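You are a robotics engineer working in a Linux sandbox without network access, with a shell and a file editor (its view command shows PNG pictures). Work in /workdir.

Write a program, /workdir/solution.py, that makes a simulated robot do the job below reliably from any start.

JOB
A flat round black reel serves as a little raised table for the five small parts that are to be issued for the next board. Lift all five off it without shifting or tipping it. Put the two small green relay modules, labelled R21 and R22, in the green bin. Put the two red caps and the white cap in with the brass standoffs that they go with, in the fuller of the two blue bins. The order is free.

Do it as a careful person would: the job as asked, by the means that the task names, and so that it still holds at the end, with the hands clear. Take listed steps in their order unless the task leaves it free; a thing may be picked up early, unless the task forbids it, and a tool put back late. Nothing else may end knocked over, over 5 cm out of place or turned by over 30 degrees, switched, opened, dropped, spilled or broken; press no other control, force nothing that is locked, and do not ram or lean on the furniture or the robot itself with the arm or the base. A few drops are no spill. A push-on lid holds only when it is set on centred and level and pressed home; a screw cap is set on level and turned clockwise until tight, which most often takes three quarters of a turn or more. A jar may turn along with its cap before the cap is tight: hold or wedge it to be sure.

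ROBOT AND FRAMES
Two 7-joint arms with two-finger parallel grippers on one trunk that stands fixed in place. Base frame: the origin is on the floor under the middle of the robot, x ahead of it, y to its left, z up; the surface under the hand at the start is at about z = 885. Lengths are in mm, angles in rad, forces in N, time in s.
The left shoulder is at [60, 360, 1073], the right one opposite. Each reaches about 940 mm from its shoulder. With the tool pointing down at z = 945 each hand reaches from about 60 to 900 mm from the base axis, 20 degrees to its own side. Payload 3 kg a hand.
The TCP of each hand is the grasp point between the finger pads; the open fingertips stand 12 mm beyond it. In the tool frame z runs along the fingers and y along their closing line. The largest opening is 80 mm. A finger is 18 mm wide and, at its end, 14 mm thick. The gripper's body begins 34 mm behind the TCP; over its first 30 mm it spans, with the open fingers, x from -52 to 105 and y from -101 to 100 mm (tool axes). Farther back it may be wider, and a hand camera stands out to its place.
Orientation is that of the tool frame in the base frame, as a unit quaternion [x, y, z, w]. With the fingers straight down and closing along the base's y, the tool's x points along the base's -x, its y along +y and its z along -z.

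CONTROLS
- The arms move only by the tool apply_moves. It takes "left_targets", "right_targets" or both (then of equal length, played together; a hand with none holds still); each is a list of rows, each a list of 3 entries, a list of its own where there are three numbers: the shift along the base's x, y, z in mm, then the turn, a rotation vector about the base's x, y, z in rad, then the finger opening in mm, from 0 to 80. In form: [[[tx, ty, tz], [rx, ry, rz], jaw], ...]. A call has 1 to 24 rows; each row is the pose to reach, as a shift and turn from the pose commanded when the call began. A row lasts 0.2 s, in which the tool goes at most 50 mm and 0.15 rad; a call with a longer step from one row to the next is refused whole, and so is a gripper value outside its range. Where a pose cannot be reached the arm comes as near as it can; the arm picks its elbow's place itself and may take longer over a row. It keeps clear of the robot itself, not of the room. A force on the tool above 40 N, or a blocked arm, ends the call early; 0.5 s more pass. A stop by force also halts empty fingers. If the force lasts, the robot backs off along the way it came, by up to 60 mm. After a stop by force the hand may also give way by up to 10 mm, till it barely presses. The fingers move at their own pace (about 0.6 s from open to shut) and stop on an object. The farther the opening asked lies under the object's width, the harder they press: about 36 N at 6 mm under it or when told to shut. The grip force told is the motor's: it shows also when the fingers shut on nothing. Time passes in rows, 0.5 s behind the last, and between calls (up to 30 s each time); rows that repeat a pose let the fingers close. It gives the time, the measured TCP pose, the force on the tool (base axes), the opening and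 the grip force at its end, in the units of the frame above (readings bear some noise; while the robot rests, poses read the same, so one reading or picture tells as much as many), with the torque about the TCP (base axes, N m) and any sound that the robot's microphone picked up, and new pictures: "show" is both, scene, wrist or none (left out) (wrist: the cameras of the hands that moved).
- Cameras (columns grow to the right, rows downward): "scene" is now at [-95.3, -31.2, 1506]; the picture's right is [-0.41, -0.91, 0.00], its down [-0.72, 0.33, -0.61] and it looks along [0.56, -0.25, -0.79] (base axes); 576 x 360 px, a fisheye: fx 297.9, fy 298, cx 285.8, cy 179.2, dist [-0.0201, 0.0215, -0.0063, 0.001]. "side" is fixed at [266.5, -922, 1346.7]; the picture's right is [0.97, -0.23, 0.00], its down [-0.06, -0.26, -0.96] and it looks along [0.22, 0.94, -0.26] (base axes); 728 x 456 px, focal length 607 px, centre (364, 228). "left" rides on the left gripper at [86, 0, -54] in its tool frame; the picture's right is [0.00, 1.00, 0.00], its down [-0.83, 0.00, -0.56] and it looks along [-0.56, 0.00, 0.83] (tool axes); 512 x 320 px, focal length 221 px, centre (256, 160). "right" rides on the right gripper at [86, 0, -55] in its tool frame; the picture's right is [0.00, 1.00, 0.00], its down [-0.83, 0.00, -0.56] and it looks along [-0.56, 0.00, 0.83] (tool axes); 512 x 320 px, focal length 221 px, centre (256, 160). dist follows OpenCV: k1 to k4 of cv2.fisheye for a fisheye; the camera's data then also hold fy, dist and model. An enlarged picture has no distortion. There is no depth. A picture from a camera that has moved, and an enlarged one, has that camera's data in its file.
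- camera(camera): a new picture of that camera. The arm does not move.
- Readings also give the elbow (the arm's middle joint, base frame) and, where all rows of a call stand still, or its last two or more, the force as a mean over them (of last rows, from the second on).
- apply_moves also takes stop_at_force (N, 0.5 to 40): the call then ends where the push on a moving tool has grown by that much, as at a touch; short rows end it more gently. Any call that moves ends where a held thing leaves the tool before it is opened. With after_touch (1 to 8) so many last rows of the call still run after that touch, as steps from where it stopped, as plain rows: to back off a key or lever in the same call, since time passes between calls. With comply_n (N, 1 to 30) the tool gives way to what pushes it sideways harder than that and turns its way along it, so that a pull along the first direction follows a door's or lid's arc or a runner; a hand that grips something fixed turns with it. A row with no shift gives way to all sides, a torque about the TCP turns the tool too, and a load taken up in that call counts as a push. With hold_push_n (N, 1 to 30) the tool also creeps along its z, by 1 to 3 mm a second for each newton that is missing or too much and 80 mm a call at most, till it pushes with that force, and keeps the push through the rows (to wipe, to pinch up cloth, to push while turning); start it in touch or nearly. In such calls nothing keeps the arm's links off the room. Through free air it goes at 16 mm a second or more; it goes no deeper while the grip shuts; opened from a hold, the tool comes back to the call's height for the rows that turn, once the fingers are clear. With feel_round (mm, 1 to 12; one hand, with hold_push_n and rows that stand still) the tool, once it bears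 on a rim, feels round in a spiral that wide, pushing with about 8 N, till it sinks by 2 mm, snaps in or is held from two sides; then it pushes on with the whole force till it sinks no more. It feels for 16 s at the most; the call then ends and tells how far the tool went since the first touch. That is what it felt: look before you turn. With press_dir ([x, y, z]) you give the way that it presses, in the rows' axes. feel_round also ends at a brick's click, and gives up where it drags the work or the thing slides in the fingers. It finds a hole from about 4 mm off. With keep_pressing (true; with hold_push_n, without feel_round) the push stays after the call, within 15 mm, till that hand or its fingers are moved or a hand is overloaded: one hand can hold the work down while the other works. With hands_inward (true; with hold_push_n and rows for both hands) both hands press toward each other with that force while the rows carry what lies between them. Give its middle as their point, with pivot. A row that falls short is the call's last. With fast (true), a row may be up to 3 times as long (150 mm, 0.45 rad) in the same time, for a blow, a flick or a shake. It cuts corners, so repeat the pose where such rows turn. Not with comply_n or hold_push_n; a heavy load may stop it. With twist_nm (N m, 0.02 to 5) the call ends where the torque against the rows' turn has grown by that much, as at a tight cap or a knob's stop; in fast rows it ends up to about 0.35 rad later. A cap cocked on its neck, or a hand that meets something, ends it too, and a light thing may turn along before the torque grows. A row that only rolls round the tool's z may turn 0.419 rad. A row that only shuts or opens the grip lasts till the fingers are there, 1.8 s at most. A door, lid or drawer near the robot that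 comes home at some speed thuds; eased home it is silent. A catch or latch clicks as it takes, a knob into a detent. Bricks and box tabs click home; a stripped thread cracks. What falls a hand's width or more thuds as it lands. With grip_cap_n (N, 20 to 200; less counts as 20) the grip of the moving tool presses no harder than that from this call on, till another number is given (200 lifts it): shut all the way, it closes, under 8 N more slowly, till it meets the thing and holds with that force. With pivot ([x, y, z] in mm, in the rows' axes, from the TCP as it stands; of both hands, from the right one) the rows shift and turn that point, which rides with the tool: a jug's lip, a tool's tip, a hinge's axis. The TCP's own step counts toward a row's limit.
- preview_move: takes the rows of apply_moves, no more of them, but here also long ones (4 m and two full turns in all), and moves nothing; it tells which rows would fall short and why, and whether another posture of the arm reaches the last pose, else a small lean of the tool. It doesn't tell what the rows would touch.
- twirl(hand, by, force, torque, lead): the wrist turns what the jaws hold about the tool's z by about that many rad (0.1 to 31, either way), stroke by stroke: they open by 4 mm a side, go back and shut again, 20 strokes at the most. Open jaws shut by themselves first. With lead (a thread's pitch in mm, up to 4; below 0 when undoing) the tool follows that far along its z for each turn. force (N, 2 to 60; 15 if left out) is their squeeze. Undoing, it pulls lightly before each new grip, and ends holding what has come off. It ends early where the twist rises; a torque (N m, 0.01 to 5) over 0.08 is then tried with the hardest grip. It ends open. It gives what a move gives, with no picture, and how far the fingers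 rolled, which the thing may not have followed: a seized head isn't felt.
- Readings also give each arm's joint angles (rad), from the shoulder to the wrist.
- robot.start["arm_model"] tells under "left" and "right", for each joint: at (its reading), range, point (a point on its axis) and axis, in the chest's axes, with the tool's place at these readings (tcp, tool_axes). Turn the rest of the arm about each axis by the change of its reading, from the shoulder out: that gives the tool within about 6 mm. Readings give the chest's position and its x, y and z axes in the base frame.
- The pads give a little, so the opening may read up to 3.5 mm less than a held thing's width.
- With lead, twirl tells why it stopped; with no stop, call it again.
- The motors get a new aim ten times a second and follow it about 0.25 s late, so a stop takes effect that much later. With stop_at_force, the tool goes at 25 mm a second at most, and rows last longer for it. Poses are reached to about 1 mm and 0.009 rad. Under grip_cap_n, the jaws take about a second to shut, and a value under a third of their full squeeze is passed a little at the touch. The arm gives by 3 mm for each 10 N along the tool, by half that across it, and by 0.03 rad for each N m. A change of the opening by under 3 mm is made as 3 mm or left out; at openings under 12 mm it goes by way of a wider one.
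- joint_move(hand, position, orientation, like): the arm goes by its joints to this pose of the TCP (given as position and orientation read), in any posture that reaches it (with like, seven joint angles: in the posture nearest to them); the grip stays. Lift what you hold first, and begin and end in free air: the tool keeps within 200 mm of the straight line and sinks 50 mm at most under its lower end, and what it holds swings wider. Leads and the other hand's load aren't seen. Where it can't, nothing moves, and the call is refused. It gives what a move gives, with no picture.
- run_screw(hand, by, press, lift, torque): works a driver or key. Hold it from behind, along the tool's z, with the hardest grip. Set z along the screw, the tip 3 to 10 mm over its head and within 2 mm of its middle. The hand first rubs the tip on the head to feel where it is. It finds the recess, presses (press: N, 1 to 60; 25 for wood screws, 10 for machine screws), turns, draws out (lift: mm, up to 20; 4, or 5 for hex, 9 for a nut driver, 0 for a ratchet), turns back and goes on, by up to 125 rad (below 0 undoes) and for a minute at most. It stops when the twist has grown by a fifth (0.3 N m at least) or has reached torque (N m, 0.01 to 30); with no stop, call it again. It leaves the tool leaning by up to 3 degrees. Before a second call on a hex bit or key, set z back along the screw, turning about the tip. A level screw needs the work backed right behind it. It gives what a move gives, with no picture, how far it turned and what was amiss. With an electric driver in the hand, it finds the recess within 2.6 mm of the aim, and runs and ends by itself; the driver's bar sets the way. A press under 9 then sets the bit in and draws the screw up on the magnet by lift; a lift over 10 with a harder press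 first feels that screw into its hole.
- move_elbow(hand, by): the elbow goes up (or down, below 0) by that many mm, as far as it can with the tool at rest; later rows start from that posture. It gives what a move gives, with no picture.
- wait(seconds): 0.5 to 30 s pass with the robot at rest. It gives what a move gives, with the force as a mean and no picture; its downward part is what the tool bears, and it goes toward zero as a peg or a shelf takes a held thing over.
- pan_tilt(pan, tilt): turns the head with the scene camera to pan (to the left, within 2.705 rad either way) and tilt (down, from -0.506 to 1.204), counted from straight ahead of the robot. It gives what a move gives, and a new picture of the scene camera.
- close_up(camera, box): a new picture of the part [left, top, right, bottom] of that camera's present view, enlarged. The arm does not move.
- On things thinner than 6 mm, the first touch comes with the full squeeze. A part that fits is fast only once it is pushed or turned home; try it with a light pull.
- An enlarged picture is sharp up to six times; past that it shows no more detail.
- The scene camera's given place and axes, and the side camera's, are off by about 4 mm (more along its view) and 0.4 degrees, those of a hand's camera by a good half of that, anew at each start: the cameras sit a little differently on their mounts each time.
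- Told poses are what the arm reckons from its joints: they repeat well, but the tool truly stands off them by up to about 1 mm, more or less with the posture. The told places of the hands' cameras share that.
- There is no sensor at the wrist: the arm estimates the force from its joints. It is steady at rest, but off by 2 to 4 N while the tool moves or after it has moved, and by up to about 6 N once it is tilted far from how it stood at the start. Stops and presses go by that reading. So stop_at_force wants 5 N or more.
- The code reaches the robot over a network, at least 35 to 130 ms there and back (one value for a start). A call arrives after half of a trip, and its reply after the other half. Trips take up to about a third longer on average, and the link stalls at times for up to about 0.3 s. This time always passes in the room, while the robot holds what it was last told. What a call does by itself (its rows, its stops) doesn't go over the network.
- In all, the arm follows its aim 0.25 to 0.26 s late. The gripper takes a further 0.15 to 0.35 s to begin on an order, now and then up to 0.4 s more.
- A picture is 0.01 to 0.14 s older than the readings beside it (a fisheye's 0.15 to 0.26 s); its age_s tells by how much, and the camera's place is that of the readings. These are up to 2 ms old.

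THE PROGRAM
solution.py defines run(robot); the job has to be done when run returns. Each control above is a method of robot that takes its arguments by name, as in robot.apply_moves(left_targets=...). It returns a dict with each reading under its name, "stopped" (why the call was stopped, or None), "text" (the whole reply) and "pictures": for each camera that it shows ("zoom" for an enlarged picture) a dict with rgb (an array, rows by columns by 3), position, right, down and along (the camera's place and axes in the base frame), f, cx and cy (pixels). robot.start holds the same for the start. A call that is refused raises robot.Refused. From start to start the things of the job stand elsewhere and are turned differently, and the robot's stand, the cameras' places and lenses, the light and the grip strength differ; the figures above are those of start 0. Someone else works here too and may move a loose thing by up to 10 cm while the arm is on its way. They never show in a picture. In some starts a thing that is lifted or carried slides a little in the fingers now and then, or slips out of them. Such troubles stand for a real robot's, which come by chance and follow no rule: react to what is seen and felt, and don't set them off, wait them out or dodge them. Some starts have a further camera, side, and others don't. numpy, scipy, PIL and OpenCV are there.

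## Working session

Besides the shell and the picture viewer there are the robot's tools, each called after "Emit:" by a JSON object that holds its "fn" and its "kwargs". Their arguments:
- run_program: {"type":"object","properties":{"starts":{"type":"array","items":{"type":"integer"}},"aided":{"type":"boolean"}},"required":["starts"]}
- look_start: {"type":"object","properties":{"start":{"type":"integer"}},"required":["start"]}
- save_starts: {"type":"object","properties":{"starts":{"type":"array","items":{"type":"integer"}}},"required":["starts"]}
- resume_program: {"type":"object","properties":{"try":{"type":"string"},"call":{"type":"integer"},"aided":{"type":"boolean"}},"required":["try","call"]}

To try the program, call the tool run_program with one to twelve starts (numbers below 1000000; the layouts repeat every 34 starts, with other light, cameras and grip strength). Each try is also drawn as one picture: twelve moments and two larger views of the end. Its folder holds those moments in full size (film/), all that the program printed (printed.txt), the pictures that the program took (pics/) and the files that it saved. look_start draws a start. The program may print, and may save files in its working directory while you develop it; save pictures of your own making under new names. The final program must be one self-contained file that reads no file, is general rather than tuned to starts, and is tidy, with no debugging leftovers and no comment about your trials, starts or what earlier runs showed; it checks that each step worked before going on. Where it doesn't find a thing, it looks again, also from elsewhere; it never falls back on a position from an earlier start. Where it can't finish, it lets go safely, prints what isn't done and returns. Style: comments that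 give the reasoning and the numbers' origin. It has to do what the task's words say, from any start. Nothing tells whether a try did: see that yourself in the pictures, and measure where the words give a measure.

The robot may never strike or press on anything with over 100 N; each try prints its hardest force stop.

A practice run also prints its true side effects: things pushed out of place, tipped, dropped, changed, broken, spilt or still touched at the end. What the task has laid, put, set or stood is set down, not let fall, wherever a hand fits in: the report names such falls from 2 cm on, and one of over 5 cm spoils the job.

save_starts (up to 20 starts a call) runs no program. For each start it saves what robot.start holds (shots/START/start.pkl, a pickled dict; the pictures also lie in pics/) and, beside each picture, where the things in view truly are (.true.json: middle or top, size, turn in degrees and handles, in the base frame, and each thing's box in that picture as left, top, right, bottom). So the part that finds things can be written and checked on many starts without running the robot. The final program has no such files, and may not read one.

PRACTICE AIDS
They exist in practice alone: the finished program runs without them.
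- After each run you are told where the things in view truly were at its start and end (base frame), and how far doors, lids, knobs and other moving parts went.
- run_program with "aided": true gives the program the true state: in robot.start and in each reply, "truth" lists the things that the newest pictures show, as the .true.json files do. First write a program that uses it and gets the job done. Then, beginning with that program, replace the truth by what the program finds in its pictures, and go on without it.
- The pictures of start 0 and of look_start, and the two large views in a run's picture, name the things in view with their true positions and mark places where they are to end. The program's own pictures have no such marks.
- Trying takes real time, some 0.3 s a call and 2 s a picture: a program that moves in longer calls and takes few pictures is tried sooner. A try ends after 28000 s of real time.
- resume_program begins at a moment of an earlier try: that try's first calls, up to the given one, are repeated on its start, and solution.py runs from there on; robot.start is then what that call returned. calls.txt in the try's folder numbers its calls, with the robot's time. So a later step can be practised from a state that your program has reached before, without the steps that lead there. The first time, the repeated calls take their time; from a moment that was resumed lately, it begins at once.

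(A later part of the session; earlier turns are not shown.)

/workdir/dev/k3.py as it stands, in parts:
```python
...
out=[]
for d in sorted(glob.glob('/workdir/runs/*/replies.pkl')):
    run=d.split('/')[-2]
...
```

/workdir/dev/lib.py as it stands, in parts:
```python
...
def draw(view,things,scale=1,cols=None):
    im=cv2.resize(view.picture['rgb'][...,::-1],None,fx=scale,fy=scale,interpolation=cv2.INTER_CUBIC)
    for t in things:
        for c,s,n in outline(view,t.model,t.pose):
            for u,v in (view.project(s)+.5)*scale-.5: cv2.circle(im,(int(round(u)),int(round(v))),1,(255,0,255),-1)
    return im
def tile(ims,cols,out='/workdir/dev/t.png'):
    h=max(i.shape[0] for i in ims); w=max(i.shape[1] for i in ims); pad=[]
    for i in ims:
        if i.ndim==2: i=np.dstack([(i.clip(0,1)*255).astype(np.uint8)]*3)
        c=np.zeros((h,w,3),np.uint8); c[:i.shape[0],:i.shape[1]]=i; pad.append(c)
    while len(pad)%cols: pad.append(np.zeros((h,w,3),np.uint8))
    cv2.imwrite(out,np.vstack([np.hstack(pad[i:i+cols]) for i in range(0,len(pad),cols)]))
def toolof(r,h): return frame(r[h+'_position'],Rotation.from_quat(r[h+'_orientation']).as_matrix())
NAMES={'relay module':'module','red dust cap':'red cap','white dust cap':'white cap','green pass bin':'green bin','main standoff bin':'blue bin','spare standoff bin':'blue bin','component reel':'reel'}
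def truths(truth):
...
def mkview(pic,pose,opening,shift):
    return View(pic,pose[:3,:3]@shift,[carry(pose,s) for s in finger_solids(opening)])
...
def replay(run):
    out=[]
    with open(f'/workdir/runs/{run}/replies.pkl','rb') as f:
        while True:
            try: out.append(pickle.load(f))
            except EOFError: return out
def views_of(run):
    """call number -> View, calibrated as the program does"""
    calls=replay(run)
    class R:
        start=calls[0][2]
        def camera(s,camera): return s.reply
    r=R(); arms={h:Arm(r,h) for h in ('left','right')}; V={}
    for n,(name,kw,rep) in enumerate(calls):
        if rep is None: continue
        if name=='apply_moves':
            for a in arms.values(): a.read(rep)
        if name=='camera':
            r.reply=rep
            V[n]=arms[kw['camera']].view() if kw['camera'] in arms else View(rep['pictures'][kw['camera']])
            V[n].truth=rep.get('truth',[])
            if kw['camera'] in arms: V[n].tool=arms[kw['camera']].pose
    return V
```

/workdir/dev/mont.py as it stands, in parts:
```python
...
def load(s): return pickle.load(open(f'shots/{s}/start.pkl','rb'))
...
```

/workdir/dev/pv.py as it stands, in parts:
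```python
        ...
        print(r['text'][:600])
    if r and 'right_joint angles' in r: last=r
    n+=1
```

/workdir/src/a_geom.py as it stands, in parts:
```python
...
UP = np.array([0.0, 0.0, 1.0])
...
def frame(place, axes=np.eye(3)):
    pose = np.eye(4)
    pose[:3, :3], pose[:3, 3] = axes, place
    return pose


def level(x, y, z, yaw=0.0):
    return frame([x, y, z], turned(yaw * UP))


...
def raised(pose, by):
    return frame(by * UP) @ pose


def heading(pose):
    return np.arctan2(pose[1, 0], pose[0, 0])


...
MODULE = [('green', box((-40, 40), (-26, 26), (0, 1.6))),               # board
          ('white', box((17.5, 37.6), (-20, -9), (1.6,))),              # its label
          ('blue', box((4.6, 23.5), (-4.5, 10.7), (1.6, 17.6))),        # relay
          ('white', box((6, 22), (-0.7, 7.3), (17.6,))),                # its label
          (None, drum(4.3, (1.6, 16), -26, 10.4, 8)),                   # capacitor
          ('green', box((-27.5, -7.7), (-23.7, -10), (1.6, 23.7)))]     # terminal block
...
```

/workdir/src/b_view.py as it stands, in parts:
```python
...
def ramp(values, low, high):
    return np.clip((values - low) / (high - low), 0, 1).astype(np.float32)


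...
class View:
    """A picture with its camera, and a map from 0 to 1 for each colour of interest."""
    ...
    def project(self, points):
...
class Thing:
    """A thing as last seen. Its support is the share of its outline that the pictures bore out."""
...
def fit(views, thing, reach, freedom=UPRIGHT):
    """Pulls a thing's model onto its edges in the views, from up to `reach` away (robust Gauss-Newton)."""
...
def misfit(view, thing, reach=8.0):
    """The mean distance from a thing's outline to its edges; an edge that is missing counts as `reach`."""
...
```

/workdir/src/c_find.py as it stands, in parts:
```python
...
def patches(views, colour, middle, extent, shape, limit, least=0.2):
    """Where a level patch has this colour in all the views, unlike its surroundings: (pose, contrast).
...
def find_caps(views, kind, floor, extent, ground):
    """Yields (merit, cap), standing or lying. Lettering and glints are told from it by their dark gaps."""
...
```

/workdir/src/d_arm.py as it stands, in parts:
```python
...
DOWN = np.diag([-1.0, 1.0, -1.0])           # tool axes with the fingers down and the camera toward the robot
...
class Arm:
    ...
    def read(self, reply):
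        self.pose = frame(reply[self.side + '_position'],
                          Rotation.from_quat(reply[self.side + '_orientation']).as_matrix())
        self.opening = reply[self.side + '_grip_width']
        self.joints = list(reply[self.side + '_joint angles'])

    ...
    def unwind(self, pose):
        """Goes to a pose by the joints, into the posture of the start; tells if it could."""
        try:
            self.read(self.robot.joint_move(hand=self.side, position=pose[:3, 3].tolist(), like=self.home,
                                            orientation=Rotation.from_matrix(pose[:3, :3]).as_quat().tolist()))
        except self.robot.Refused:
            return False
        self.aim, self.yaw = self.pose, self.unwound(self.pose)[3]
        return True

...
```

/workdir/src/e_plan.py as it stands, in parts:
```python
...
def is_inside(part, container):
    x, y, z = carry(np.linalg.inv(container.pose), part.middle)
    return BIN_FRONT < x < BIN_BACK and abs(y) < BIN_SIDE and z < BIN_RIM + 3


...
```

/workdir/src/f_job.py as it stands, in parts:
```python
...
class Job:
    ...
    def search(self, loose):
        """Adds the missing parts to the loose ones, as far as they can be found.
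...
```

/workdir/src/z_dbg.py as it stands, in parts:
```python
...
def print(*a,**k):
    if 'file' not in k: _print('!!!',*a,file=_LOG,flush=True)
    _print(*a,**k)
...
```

View /workdir/runs/023_start106/film.png

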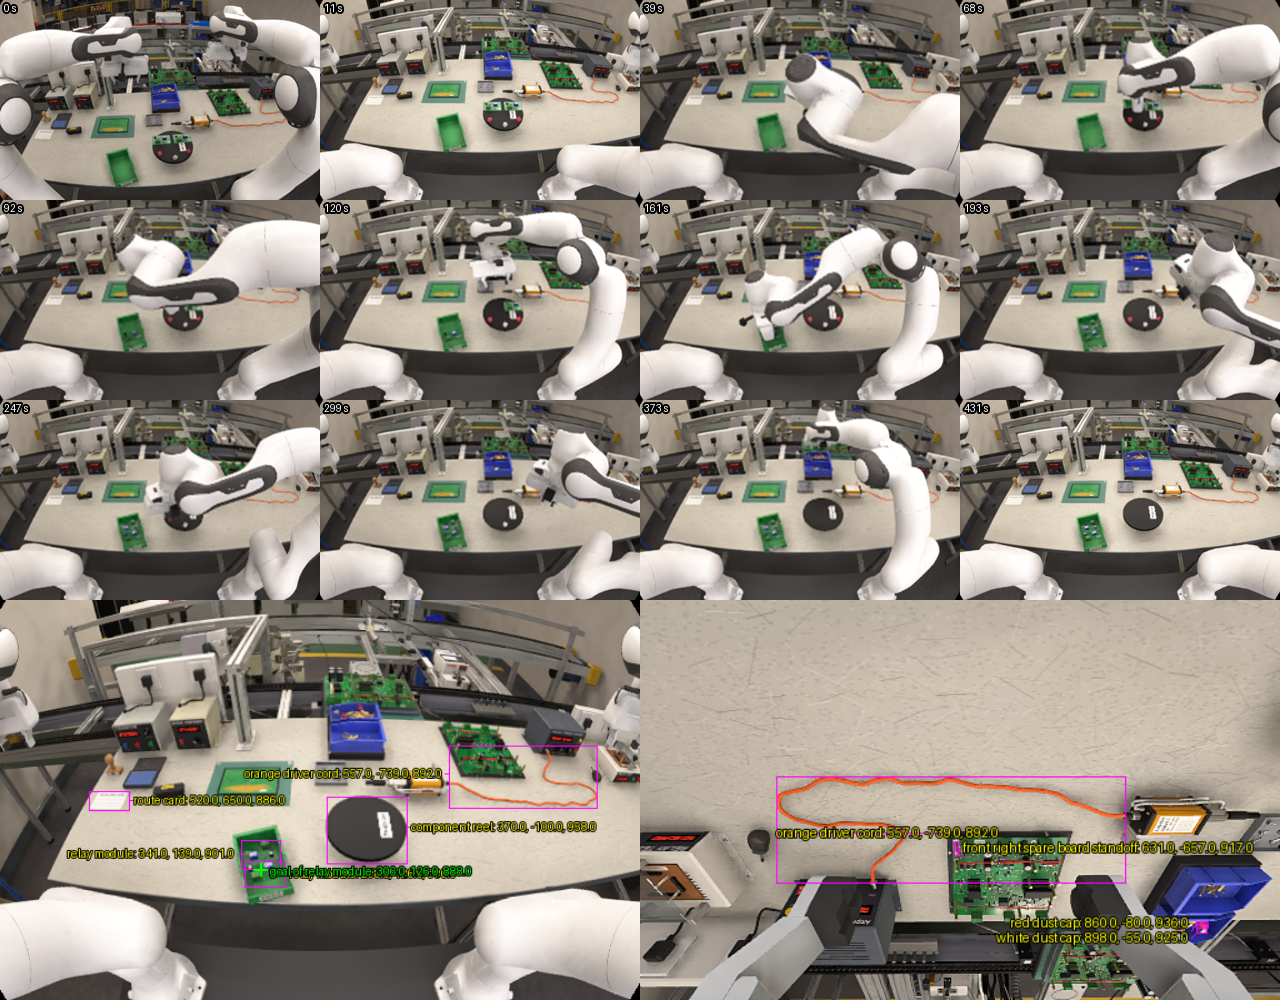

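```bash
cd /workdir && cat > dev/m1.py <<'E'
from lib import *
out=[]
for d in sorted(glob.glob('/workdir/runs/*/replies.pkl')):
    run=d.split('/')[-2]
    if run[:3]<'016' or run[:3] in('018','019','020','021'): continue
    calls=replay(run); V=None
    for n,(name,kw,rep) in enumerate(calls):
        if name=='apply_moves' and rep: last=rep
        if name=='camera' and kw['camera']!='scene':
            h=kw['camera']
            if 12<last[h+'_grip_width']<19:
                tool=toolof(last,h)
                mods=[t for t in rep.get('truth',[]) if t['name']=='relay module' and np.linalg.norm(np.array(t['centre'])-tool[:3,3])<40]
                if mods:
                    V=V or views_of(run); v=V[n]
                    # the grip: tool pose when it shut, against the truth before
                    k=max(i for i in range(n) if calls[i][0]=='apply_moves' and calls[i][2] and calls[i][2][h+'_grip_width']>20)
                    t0=toolof(calls[k][2],h)
                    j=max(i for i in range(k+2) if calls[i][0]=='camera')
                    m0=min([t for t in calls[j][2]['truth'] if t['name']=='relay module'],key=lambda t:np.linalg.norm(np.array(t['centre'])-t0[:3,3]))
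                    if m0['tilt']>10: continue
                    p0=level(m0['centre'][0],m0['centre'][1],m0['centre'][2]-11.85,np.radians(m0['yaw']))
                    out.append((run,n,v.picture,v.eye-np.array(v.picture['position']),v.covers,tool,np.linalg.inv(p0)@t0,mods[0]))
                    print(run,n,mods[0]['tilt'],np.array(mods[0]['centre'])-tool[:3,3],flush=True)
pickle.dump(out,open('held.pkl','wb'))
E
cd dev && time python m1.py | awk '{printf "%s; ", $0} NR%3==0{print ""}'
```

```text
016_start11 39 1 [-3.6 14.6 -6.1]; 016_start11 65 0 [-4.  13.  -5.5]; 016_start21 36 1 [14.9  3.7 -4.1]; 
016_start21 66 0 [-3.7 14.2 -7.5]; 016_start22 49 2 [-11.   -9.2  -4.7]; 016_start22 75 0 [11.1  9.2 -3.8]; 
016_start29 37 30 [-13.3   4.7 -18.9]; 016_start29 43 28 [-12.7   4.3 -17.9]; 016_start29 47 29 [ 11.   -4.6 -18.4]; 
016_start29 53 26 [ 11.7  -4.3 -17.9]; 016_start29 57 27 [  3.5  11.9 -18.6]; 016_start29 63 26 [  3.8  12.6 -17.8]; 
016_start29 67 27 [-13.8   5.  -18.2]; 016_start29 73 26 [-13.1   4.7 -18.4]; 016_start29 95 0 [10.9 -4.6 -6.3]; 
016_start29 122 6 [11.9 -5.2 -7.5]; 016_start6 38 0 [-10.4  10.3  -3.7]; 016_start6 65 1 [  9.4 -11.   -3.9]; 
017_start11 39 1 [-3.7 14.4 -6. ]; 017_start11 65 0 [-3.  13.8 -6.2]; 017_start22 37 4 [-11.1  -9.7  -6. ]; 
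017_start29 37 1 [11.9 -4.9 -5.2]; 017_start29 64 4 [11.2 -3.8 -7.9]; 017_start6 49 0 [-9.9 10.8 -4.3]; 
017_start6 76 6 [ 10.1 -10.5  -6.8]; 022_start13 36 0 [-14.5   0.7  -3. ]; 022_start13 94 0 [-12.2   0.1  -3.2]; 
022_start14 37 0 [  2.6 -13.8  -4.8]; 022_start14 64 0 [  3.  -13.7  -4.3]; 022_start19 36 0 [-14.4  -3.3  -4.5]; 
022_start19 62 0 [-14.2  -4.6  -4.5]; 022_start23 36 4 [-6.8 11.8 -6.2]; 022_start23 62 4 [-6.8 12.4 -5.7]; 
022_start32 37 0 [-11.   -7.8  -4.9]; 022_start32 112 0 [11.8  9.2 -3.6]; 022_start7 36 0 [-14.4  -4.8  -5.2]; 
022_start7 78 0 [-4.7 13.7 -7.4]; 023_start102 36 0 [13.8  2.5 -3.9]; 023_start102 63 0 [  2.4 -13.4  -3.6]; 
023_start103 37 1 [14.4 -0.7 -4.6]; 023_start103 66 0 [-14.7  -0.1  -4.5]; 023_start104 36 1 [-13.8   0.3  -5.2]; 
023_start104 63 0 [13.8 -1.  -5.6]; 023_start105 37 0 [ -2.1 -13.1  -3.4]; 023_start105 63 1 [ 2.1 13.8 -3.1]; 
023_start106 36 59 [ -4.5   4.1 -29.4]; 023_start106 42 65 [ -3.9  -0.4 -28.5]; 023_start106 45 51 [ -5.7   5.7 -27.9]; 
023_start106 83 0 [  8.3 -10.8  -4.8]; 023_start107 36 0 [-2.5 14.5 -4.5]; 023_start107 62 0 [-2.7 14.4 -4. ]; 
023_start110 36 0 [-8.5 10.9 -4.9]; 023_start110 62 0 [-9.  10.4 -5.2]; 023_start111 36 0 [-5.6 13.1 -3.3]; 
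023_start111 62 0 [-6.3 13.5 -4.2]; 023_start112 36 0 [-1.7 14.3 -4.4]; 023_start112 62 0 [-1.8 14.7 -5.1]; 
023_start114 36 0 [-3.9 13.3 -4.7]; 023_start114 62 0 [-4.2 12.4 -3.6]; 
real	2m28.786s
user	2m25.436s
sys	0m2.899s
```

```bash
cd /workdir && cat > dev/m2.py <<'E'
from lib import *
D=pickle.load(open('held.pkl','rb'))
want=[('023_start106',36),('023_start106',42),('023_start106',45),('016_start29',37),('016_start29',43),('016_start29',122),('023_start106',83),('017_start6',76),('016_start21',66)]
ims=[]
for w in want:
    run,n,pic,shift,cov,tool,g,t=[d for d in D if d[:2]==w][0]
    v=View(pic,shift,cov); part=Thing('module',tool@np.linalg.inv(g))
    print(w,t['tilt'],np.degrees(heading(g@frame([0,0,0],DOWN))).round(),g[:3,3])
    ims.append(draw(v,[part],1.5)[120:,130:640])
tile(ims,3)
import collections
print(collections.Counter(int(np.round(np.degrees(heading(d[6]@frame([0,0,0],DOWN)))/90)%4) for d in D))
E
cd dev && python m2.py
```

```text
('023_start106', 36) 59 180.0 [13.5   4.3  16.35]
('023_start106', 42) 65 180.0 [13.5   4.3  16.35]
('023_start106', 45) 51 180.0 [13.5   4.3  16.35]
('016_start29', 37) 30 180.0 [13.5   4.3  18.45]
('016_start29', 43) 28 180.0 [13.5   4.3  18.45]
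('016_start29', 122) 6 179.0 [14.    4.2  16.45]
('023_start106', 83) 0 -180.0 [13.    3.6  15.95]
('017_start6', 76) 6 -180.0 [13.9   3.7  15.55]
('016_start21', 66) 0 180.0 [14.9   4.1  19.85]
Counter({2: 52, 0: 4, 3: 2, 1: 1})
```

View /workdir/dev/t.png

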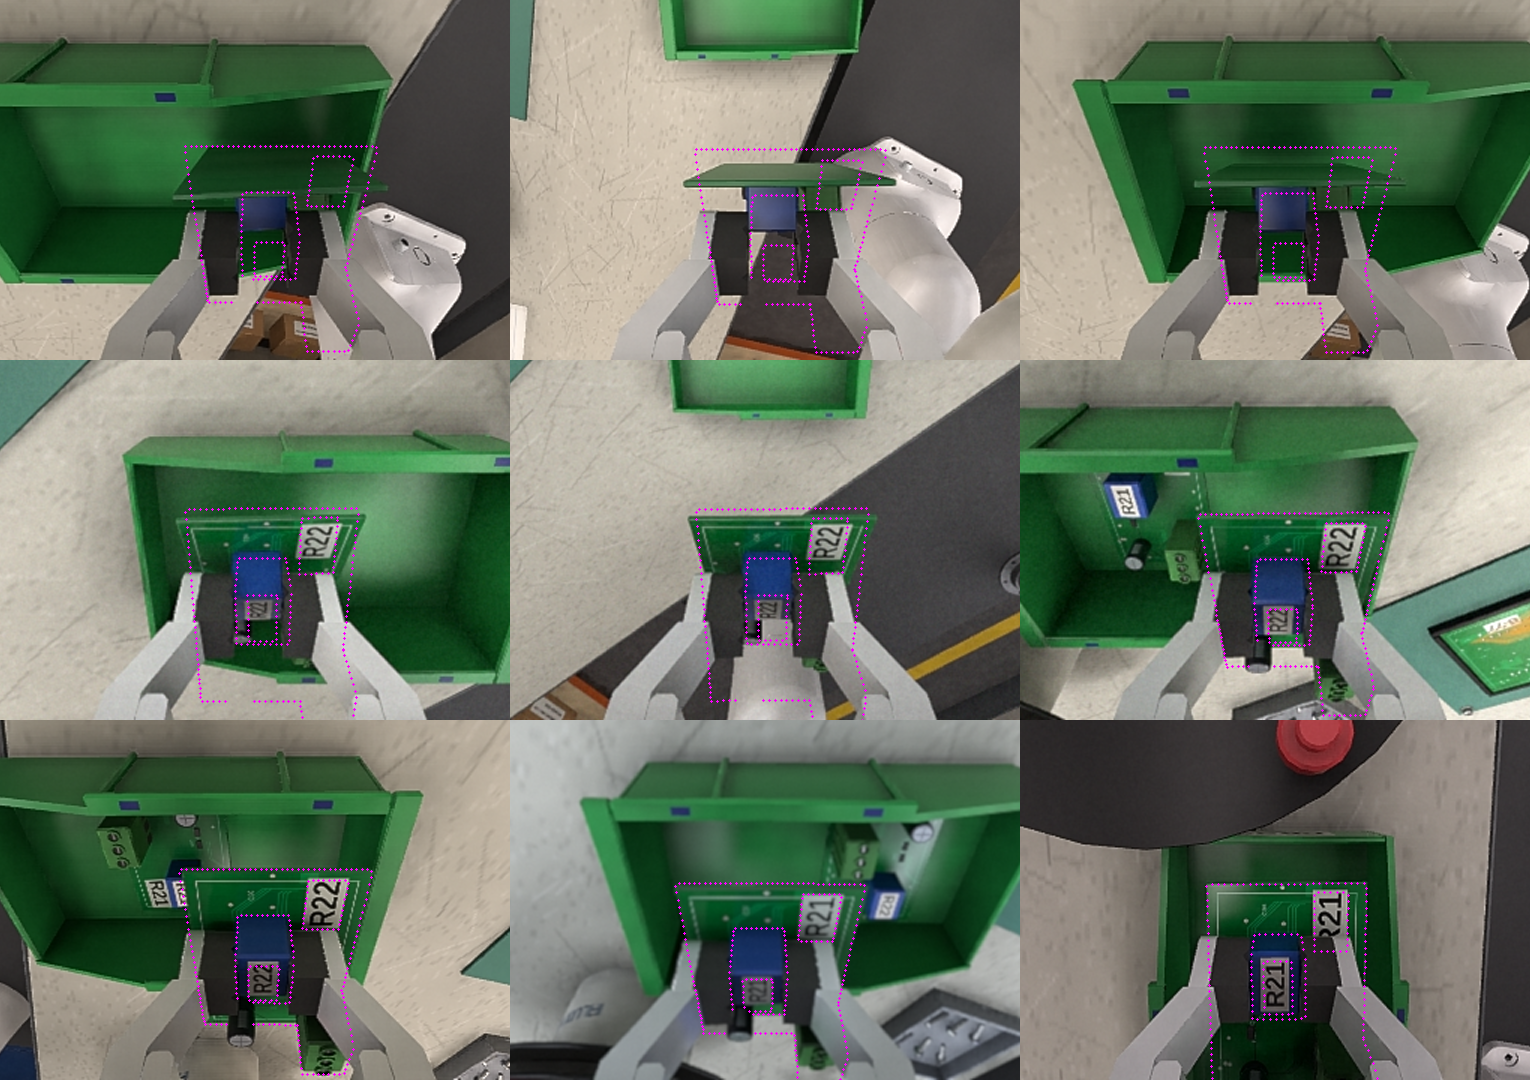

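```bash
cd /workdir && cat > dev/m3.py <<'E'
from lib import *
D=pickle.load(open('held.pkl','rb'))
model=[(None if c=='green' else c,p) for c,p in MODULE]
R=[]
for run,n,pic,shift,cov,tool,g,t in D:
    v=View(pic,shift,cov); part=Thing('module',tool@np.linalg.inv(g),model)
    a=fit([v],part,3,np.array([1,1,1,1e-4,1e-4,.01])); b=fit([v],part,3,np.array([2,2,2,.02,.02,.02]))
    R.append((t['tilt'],run,n,round(np.degrees(heading(g@frame([0,0,0],DOWN)))),round(a.support,2),round(b.support,2),round(misfit(v,part,4),2),round(misfit(v,a,4),2)))
R.sort(key=lambda r:-r[5])
for r in R[:4]+R[-24:]: print(*r)
c=replay('023_start103')
print([(n,np.round(np.array(r['right_joint angles'])[[0,1,2]],1).tolist()) for n,(nm,kw,r) in enumerate(c) if nm in('apply_moves','joint_move') and r and n%4==0])
E
cd dev && python m3.py; grep -n "white cap blue" -B2 ../runs/023_start106/log.txt | tail -12 | cut -c1-200
```

```text
0 016_start21 66 180 0.89 0.91 1.28 0.76
1 023_start103 37 180 0.89 0.87 1.46 0.88
0 023_start107 62 180 0.82 0.87 0.97 0.96
0 023_start102 36 180 0.77 0.86 1.56 1.0
4 022_start23 62 180 0.65 0.65 1.54 1.56
4 017_start29 64 180 0.62 0.64 1.69 1.52
0 023_start106 83 -180 0.67 0.62 1.54 1.51
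0 022_start32 112 89 0.51 0.6 2.26 1.74
0 022_start7 78 180 0.61 0.6 1.81 1.76
0 023_start111 36 -180 0.66 0.59 1.76 1.51
0 023_start103 66 -90 0.58 0.58 2.02 1.41
0 022_start19 62 -90 0.56 0.56 1.64 1.47
0 023_start111 62 -180 0.57 0.53 1.79 1.71
27 016_start29 57 180 0.46 0.49 2.43 2.27
30 016_start29 37 180 0.47 0.48 2.54 2.21
28 016_start29 43 180 0.51 0.48 2.2 1.97
26 016_start29 63 180 0.4 0.48 2.18 2.14
27 016_start29 67 180 0.47 0.47 2.4 2.25
26 016_start29 73 180 0.39 0.46 2.11 2.15
26 016_start29 53 180 0.42 0.44 2.38 2.27
29 016_start29 47 180 0.4 0.41 2.66 2.53
1 016_start11 39 0 0.36 0.36 2.31 2.24
1 017_start11 39 0 0.29 0.32 2.29 2.33
0 017_start11 65 0 0.32 0.32 2.32 2.39
0 016_start11 65 0 0.29 0.29 2.28 2.65
65 023_start106 42 180 0.22 0.24 3.55 2.97
51 023_start106 45 180 0.19 0.2 3.65 3.29
59 023_start106 36 180 0.15 0.16 3.53 3.32
[(12, [0.1, -0.7, 0.4]), (24, [0.2, -0.7, 0.4]), (28, [-0.2, -0.5, 0.6]), (32, [-0.2, -0.5, 0.6]), (36, [-1.0, -0.6, 1.8]), (40, [-1.1, -0.7, 2.0]), (44, [-0.6, -0.5, -0.1]), (48, [-0.0, 0.1, 0.9]), (56, [0.3, -0.4, 0.3]), (60, [0.5, -0.2, 0.2]), (68, [0.6, 0.2, 0.2]), (80, [0.5, -0.6, 0.2]), (84, [0.8, -0.4, -0.0]), (88, [0.8, -0.4, -0.0]), (92, [0.3, 0.9, -0.1]), (96, [0.3, 1.0, -0.1]), (100, [0.5, 0.5, -0.3]), (108, [1.0, -0.7, -0.5]), (116, [0.6, 1.0, -0.6]), (120, [0.6, 1.0, -0.6]), (124, [0.8, 0.7, -0.7]), (132, [1.7, -1.0, -0.9]), (140, [2.9, -1.4, -1.7]), (144, [2.8, -1.5, -1.6]), (152, [0.5, -0.9, 0.3]), (160, [0.5, -0.5, 0.8]), (168, [0.2, 0.8, 0.3]), (172, [-0.6, -0.5, -0.2])]
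--
245-#203 camera
246-    find_parts [white cap bench] -> [] 
247:    find_parts [white cap blue] -> [] 
--
252-#208 camera
253-    find_parts [white cap bench] -> [] 
254:    find_parts [white cap blue] -> [] 
--
259-#213 camera
260-    find_parts [white cap bench] -> [] 
261:    find_parts [white cap blue] -> [] 
```

```bash
cd /workdir && grep -n "white cap blue" runs/023_start106/log.txt | head -5; sed -n 196,232p runs/023_start106/log.txt | cut -c1-170; for r in runs/017* runs/022* runs/023*; do echo -n "$(basename $r): "; grep -h "white cap blue" $r/log.txt | sed 's/.*-> //; s/white cap //g; s/ y[-0-9]* t[0-9]*//g' | head -4| tr '\n' ' '; echo; done | cut -c1-220
```

```text
144:    find_parts [white cap blue] -> [<white cap [799.7, -193.4, 935.8] y91 t98 s0.58>] 
176:    find_parts [white cap blue] -> [<white cap [798.8, -193.0, 935.4] y95 t100 s0.52>] 
213:    find_parts [white cap blue] -> [<white cap [794.3, -194.8, 937.0] y6 t0 s0.43>] 
236:    find_parts [white cap blue] -> [<white cap [799.2, -194.0, 935.4] y93 t100 s0.52>] 
241:    find_parts [white cap blue] -> [<white cap [794.0, -195.4, 937.0] y-2 t0 s0.45>] 
    fit [] -> <white cap [299.4, -100.0, 973.6] y-27 t0 s0.81> 
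#163 308s r [300, -99, 980] w=16.6  ('wht', 300, -99, 974, -90, 1)
#164 310s r [299, -100, 1000] w=16.6  ('wht', 299, -99, 994, -90, 1)
    spots [white cap] -> [[4.66 right [874.0, -77.0, 944.0]] [3.50 right [850.0, -137.0, 932.0]]] 
#166 316s r [874, -77, 1000] w=16.6  ('wht', 877, -76, 994, -81, 26)
#167 317s r [874, -78, 998] w=16.6  ('wht', 876, -77, 993, -81, 26)
#168 camera ('wht', 876, -77, 992, -81, 26)
    fit [] -> <blue bin [862.7, -112.5, 913.0] y-90 t0 s0.90> 
#169 318s r [875, -77, 994] w=16.6  ('wht', 877, -76, 988, -81, 27)
#170 321s r [875, -77, 944] w=16.6  ('red', 858, -81, 936, -65, 49) ('wht', 877, -77, 939, -81, 26)
#171 323s r [875, -77, 944] w=23.6  ('red', 860, -80, 936, -59, 53) ('red', 898, -136, 945, -89, 28) ('wht', 898, -55, 925, -20, 90)
#172 324s r [875, -77, 959] w=23.6  ('red', 860, -80, 936, -58, 54)
#173 325s r [874, -77, 1000] w=23.6 
#175 327s r [808, -131, 1063] w=79.6 
#176 camera
    fit [] -> <blue bin [862.7, -112.5, 913.0] y-90 t0 s0.94> 
    find_parts [red cap blue] -> [<red cap [899.2, -136.0, 937.0] y11 t0 s0.87> <red cap [859.4, -79.9, 937.0] y2 t0 s0.82>] 
    find_parts [white cap blue] -> [<white cap [794.3, -194.8, 937.0] y6 t0 s0.43>] 
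#178 332s r [304, -85, 1074] w=79.6 
#179 camera
#180 334s r [357, -96, 1094] w=79.6 
#181 camera
    fit [] -> <reel [370.6, -98.7, 964.6] y-2 t0 s0.95> 
    find_parts [module] -> [] 
    find_parts [red cap] -> [] 
    find_parts [white cap] -> [] 
#183 340s r [399, -123, 1088] w=79.6 
#184 camera
#185 344s r [290, -29, 1040] w=79.6 
#186 camera
#188 350s r [361, -134, 1089] w=79.6 
#189 camera
#190 353s r [399, 5, 1039] w=79.6 
#191 camera
    find_parts [white cap] -> [] 
#193 363s r [788, -93, 1063] w=79.6 
#194 364s r [808, -98, 1064] w=79.6 
017_start11: []  []  [<[811.3, -75.0, 937.0] s1.00>]  
017_start22: []  []  [<[905.4, -49.1, 937.0] s0.90> <[849.6, -146.7, 937.0] s0.52>]  
017_start29: []  [<[799.6, -145.4, 935.6] s0.56>]  [<[871.2, -83.2, 937.0] s0.76>]  
017_start6: [<[844.5, -196.8, 937.0] s0.48>]  [<[844.7, -196.6, 937.0] s0.43>]  [<[914.1, -80.1, 937.0] s0.86> <[843.1, -196.8, 937.0] s0.48>]  
022_start13: [<[793.4, -196.7, 937.0] s0.48>]  [<[792.8, -197.1, 937.0] s0.45>]  [<[897.4, -139.6, 937.0] s0.77> <[793.0, -197.0, 937.0] s0.45>]  
022_start14: []  [<[794.2, -147.6, 937.0] s0.48>]  [<[860.2, -30.7, 937.0] s1.00>]  
022_start19: []  []  [<[790.3, -138.6, 937.0] s0.95>]  
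022_start23: []  [<[843.7, -146.1, 937.0] s0.48>]  [<[889.6, -89.3, 937.0] s1.00> <[849.7, -146.2, 937.0] s0.52>]  
022_start32: []  [<[849.0, -144.7, 935.6] s0.54>]  [<[905.7, -48.3, 937.0] s0.90> <[849.3, -147.0, 937.0] s0.48>]  
022_start7: [<[744.2, -147.5, 937.0] s0.45>]  [<[744.0, -147.5, 937.0] s0.48>]  [<[848.1, -100.9, 937.0] s1.00> <[743.5, -148.7, 937.0] s0.50>]  
023_start102: [<[794.6, -196.0, 937.0] s0.48>]  [<[794.6, -195.8, 937.0] s0.48>]  [<[868.7, -107.0, 937.0] s0.90>]  
023_start103: [<[794.4, -246.4, 937.0] s0.50>]  [<[799.5, -244.6, 935.5] s0.58>]  [<[896.4, -174.5, 936.9] s0.87> <[797.6, -244.5, 936.1] s0.56>]  
023_start104: []  [<[799.8, -195.2, 935.4] s0.52>]  [<[860.7, -92.4, 937.0] s1.00>]  
023_start105: [<[742.6, -146.3, 937.0] s0.50>]  [<[742.7, -147.0, 937.0] s0.50>]  [<[786.0, -88.5, 937.0] s0.76> <[743.6, -146.9, 936.9] s0.55>]  
023_start106: [<[799.7, -193.4, 935.8] s0.58>]  [<[798.8, -193.0, 935.4] s0.52>]  [<[794.3, -194.8, 937.0] s0.43>]  [<[799.2, -194.0, 935.4] s0.52>]  
023_start107: [<[743.1, -247.8, 937.0] s0.48>]  [<[743.0, -247.9, 937.0] s0.48>]  [<[792.1, -135.6, 937.0] s0.81> <[743.0, -248.0, 937.0] s0.48>]  
023_start110: []  []  [<[787.3, -146.0, 937.0] s0.95> <[743.5, -196.2, 937.0] s0.52>]  
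023_start111: [<[793.3, -196.3, 937.0] s0.41>]  []  [<[862.0, -76.6, 937.0] s0.82> <[793.1, -196.9, 937.0] s0.50>]  
023_start112: [<[794.8, -245.7, 937.0] s0.50>]  [<[794.2, -245.5, 937.0] s0.45>]  [<[897.4, -188.8, 936.9] s0.86>]  
023_start114: [<[844.0, -246.7, 937.0] s0.41>]  [<[843.9, -245.8, 937.0] s0.41>]  [<[889.5, -192.2, 937.0] s0.86> <[843.6, -245.8, 937.0] s0.45>]  
```

```bash
cd /workdir && cat > dev/m4.py <<'E'
from lib import *
V=views_of('023_start106'); ks=[k for k in V if 175<k<203 and V[k].eye[0]>600]; print(ks)
ims=[]
for k in ks[:3]:
    v=V[k]; c=v.project(np.array([898,-55,925.])).astype(int)
    fl=np.array([862.7,-112.5,928])
    print(k,[(p[:3,3].round().tolist(),round(float(s),2)) for p,s in patches([v],'white',fl+9*UP,80,(0,0,8),8,0.1)])
    print('   ',[(round(float(m),2),p.middle.round().tolist()) for m,p in find_caps([v],'white cap',fl,80,'blue')])
    im=draw(v,[],4); x0,y0=max(c[0]*4-250,0),max(c[1]*4-150,0)
    ims+= [im[y0:y0+400,x0:x0+500],cv2.resize(v.maps['white'],None,fx=4,fy=4)[y0:y0+400,x0:x0+500]]
tile(ims[::2]+ims[1::2],3)
E
cd dev && python m4.py
```

```text
[176, 195, 198, 201]
176 [([895.0, -55.0, 937.0], 0.52), ([797.0, -192.0, 937.0], 0.34), ([829.0, -80.0, 937.0], 0.21), ([851.0, -62.0, 937.0], 0.13), ([835.0, -61.0, 937.0], 0.12), ([860.0, -108.0, 937.0], 0.12), ([911.0, -32.0, 937.0], 0.12), ([874.0, -68.0, 937.0], 0.11)]
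    [(-0.56, [893.0, -51.0, 937.0]), (-0.94, [890.0, -52.0, 939.0]), (0.53, [794.0, -195.0, 937.0]), (0.52, [799.0, -193.0, 936.0]), (-1.4, [824.0, -76.0, 937.0]), (-0.9, [833.0, -85.0, 936.0])]
195 [([895.0, -56.0, 937.0], 0.5), ([797.0, -192.0, 937.0], 0.31), ([830.0, -82.0, 937.0], 0.25), ([860.0, -108.0, 937.0], 0.14), ([874.0, -70.0, 937.0], 0.13), ([913.0, -32.0, 937.0], 0.13), ([916.0, -46.0, 937.0], 0.13), ([914.0, -73.0, 937.0], 0.12)]
    [(-0.71, [892.0, -52.0, 937.0]), (-0.57, [899.0, -58.0, 939.0]), (0.4, [798.0, -193.0, 937.0]), (0.48, [799.0, -193.0, 936.0]), (-1.35, [835.0, -84.0, 937.0]), (-0.98, [835.0, -85.0, 937.0])]
198 [([895.0, -56.0, 937.0], 0.55), ([797.0, -192.0, 937.0], 0.34), ([832.0, -82.0, 937.0], 0.19), ([913.0, -32.0, 937.0], 0.14), ([851.0, -62.0, 937.0], 0.13), ([836.0, -60.0, 937.0], 0.12), ([874.0, -68.0, 937.0], 0.11)]
    [(-0.28, [892.0, -53.0, 937.0]), (-0.49, [899.0, -57.0, 939.0]), (0.55, [794.0, -195.0, 937.0]), (0.43, [799.0, -194.0, 936.0])]
```

View /workdir/dev/t.png

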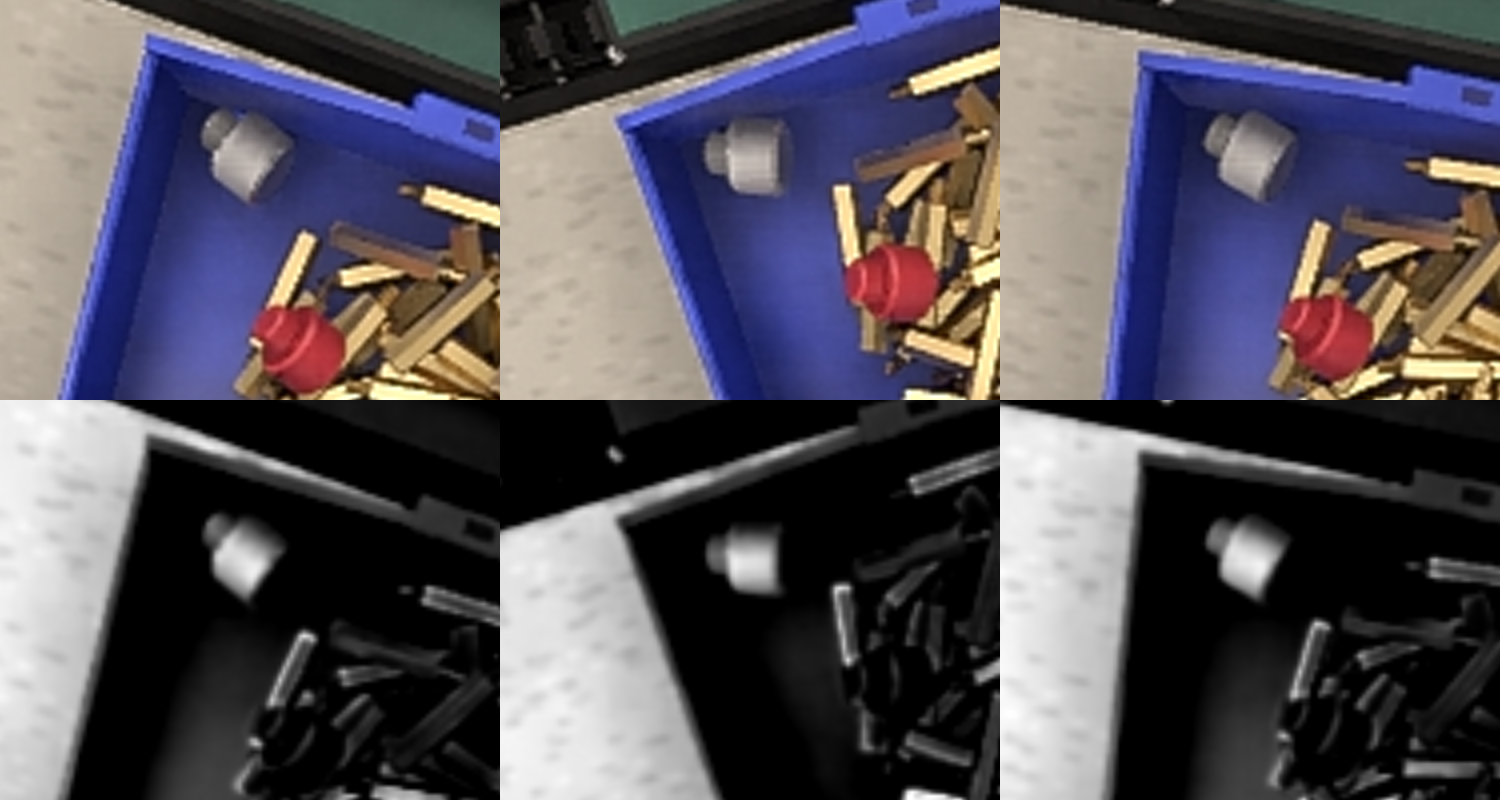

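```bash
cd /workdir && cat > dev/m5.py <<'E'
from lib import *
import re
out=[]
for d in sorted(glob.glob('/workdir/runs/0[12][723]_*/replies.pkl')):
    run=d.split('/')[-2]
    if run[:3] not in('017','022','023'): continue
    L=open(d.replace('replies.pkl','log.txt')).read().split('\n'); calls=replay(run)
    for i,l in enumerate(L):
        if 'find_parts [red cap blue]' in l and 'fit [] -> <blue bin' in L[i-1] and 'camera' in L[i-2]:
            n=int(L[i-2].split()[0][1:]); x,y,yaw=map(float,re.search(r'\[([-0-9.]+), ([-0-9.]+), 913.0\] y([-0-9]+)',L[i-1]).groups())
            rep=calls[n][2]; h=calls[n][1]['camera']
            caps=[(t['name'][0],t['centre']) for t in rep['truth'] if 'dust cap' in t['name'] and t['centre'][0]>700]
            last=[c[2] for c in calls[:n] if c[0]=='apply_moves' and c[2]][-1]
            out.append((run,n,rep['pictures'][h],toolof(last,h),level(x,y,913,np.radians(yaw)),caps))
pickle.dump(out,open('heap.pkl','wb')); print(len(out))
E
cat > dev/m6.py <<'E'
from lib import *
D=pickle.load(open('heap.pkl','rb'))
R={'old':([],[]),'patch':([],[]),'grey':([],[]),'greypatch':([],[])}
for run,n,pic,tool,pose,caps in D:
    v=mkview(pic,tool,80,np.zeros(3)); b=fit([v],Thing('blue bin',pose),6); fl=b.place+15*UP
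    w=[np.array(c) for k,c in caps if k=='w']
    def add(name,found):
        found=[(m,p) for m,p in found if is_inside(p,b)]
        near=lambda p: bool(w) and np.linalg.norm(v.project(p.middle)-v.project(w[0]))<12
        if w: R[name][0].append(max([m for m,p in found if near(p)],default=-1))
        R[name][1].append(max([m for m,p in found if not near(p)],default=-1))
    pt=lambda: [(c,Thing('white cap',raised(s,-9))) for s,c in patches([v],'white',fl+9*UP,80,(0,0,8),8,0.1)]
    add('old',find_caps([v],'white cap',fl,80,'blue')); add('patch',pt())
    v.maps['white']=ramp(v.rgb.min(2),0.15,0.35)*(1-v.maps['stocked'])*(1-v.maps['red'])
    add('grey',find_caps([v],'white cap',fl,80,'blue')); add('greypatch',pt())
for k,(a,b) in R.items(): print(k,len(a),'true',np.sort(a)[:8],'false',np.sort(b)[-6:])
E
cd dev && python m5.py && time python m6.py
```

```text
62
old 22 true [-0.45 -0.04  0.03  0.91  0.92  0.93  0.96  0.96] false [0.01 0.06 0.3  0.37 0.37 0.37]
patch 22 true [0.51 0.52 0.56 0.64 0.65 0.66 0.68 0.69] false [0.32 0.32 0.33 0.34 0.35 0.39]
grey 22 true [0.58 0.65 0.7  0.76 0.77 0.79 0.79 0.8 ] false [0.72 0.74 0.75 0.77 0.81 0.83]
greypatch 22 true [0.44 0.58 0.61 0.65 0.68 0.7  0.71 0.71] false [0.53 0.53 0.53 0.53 0.54 0.55]
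real	1m46.513s
user	1m46.219s
sys	0m0.176s
```

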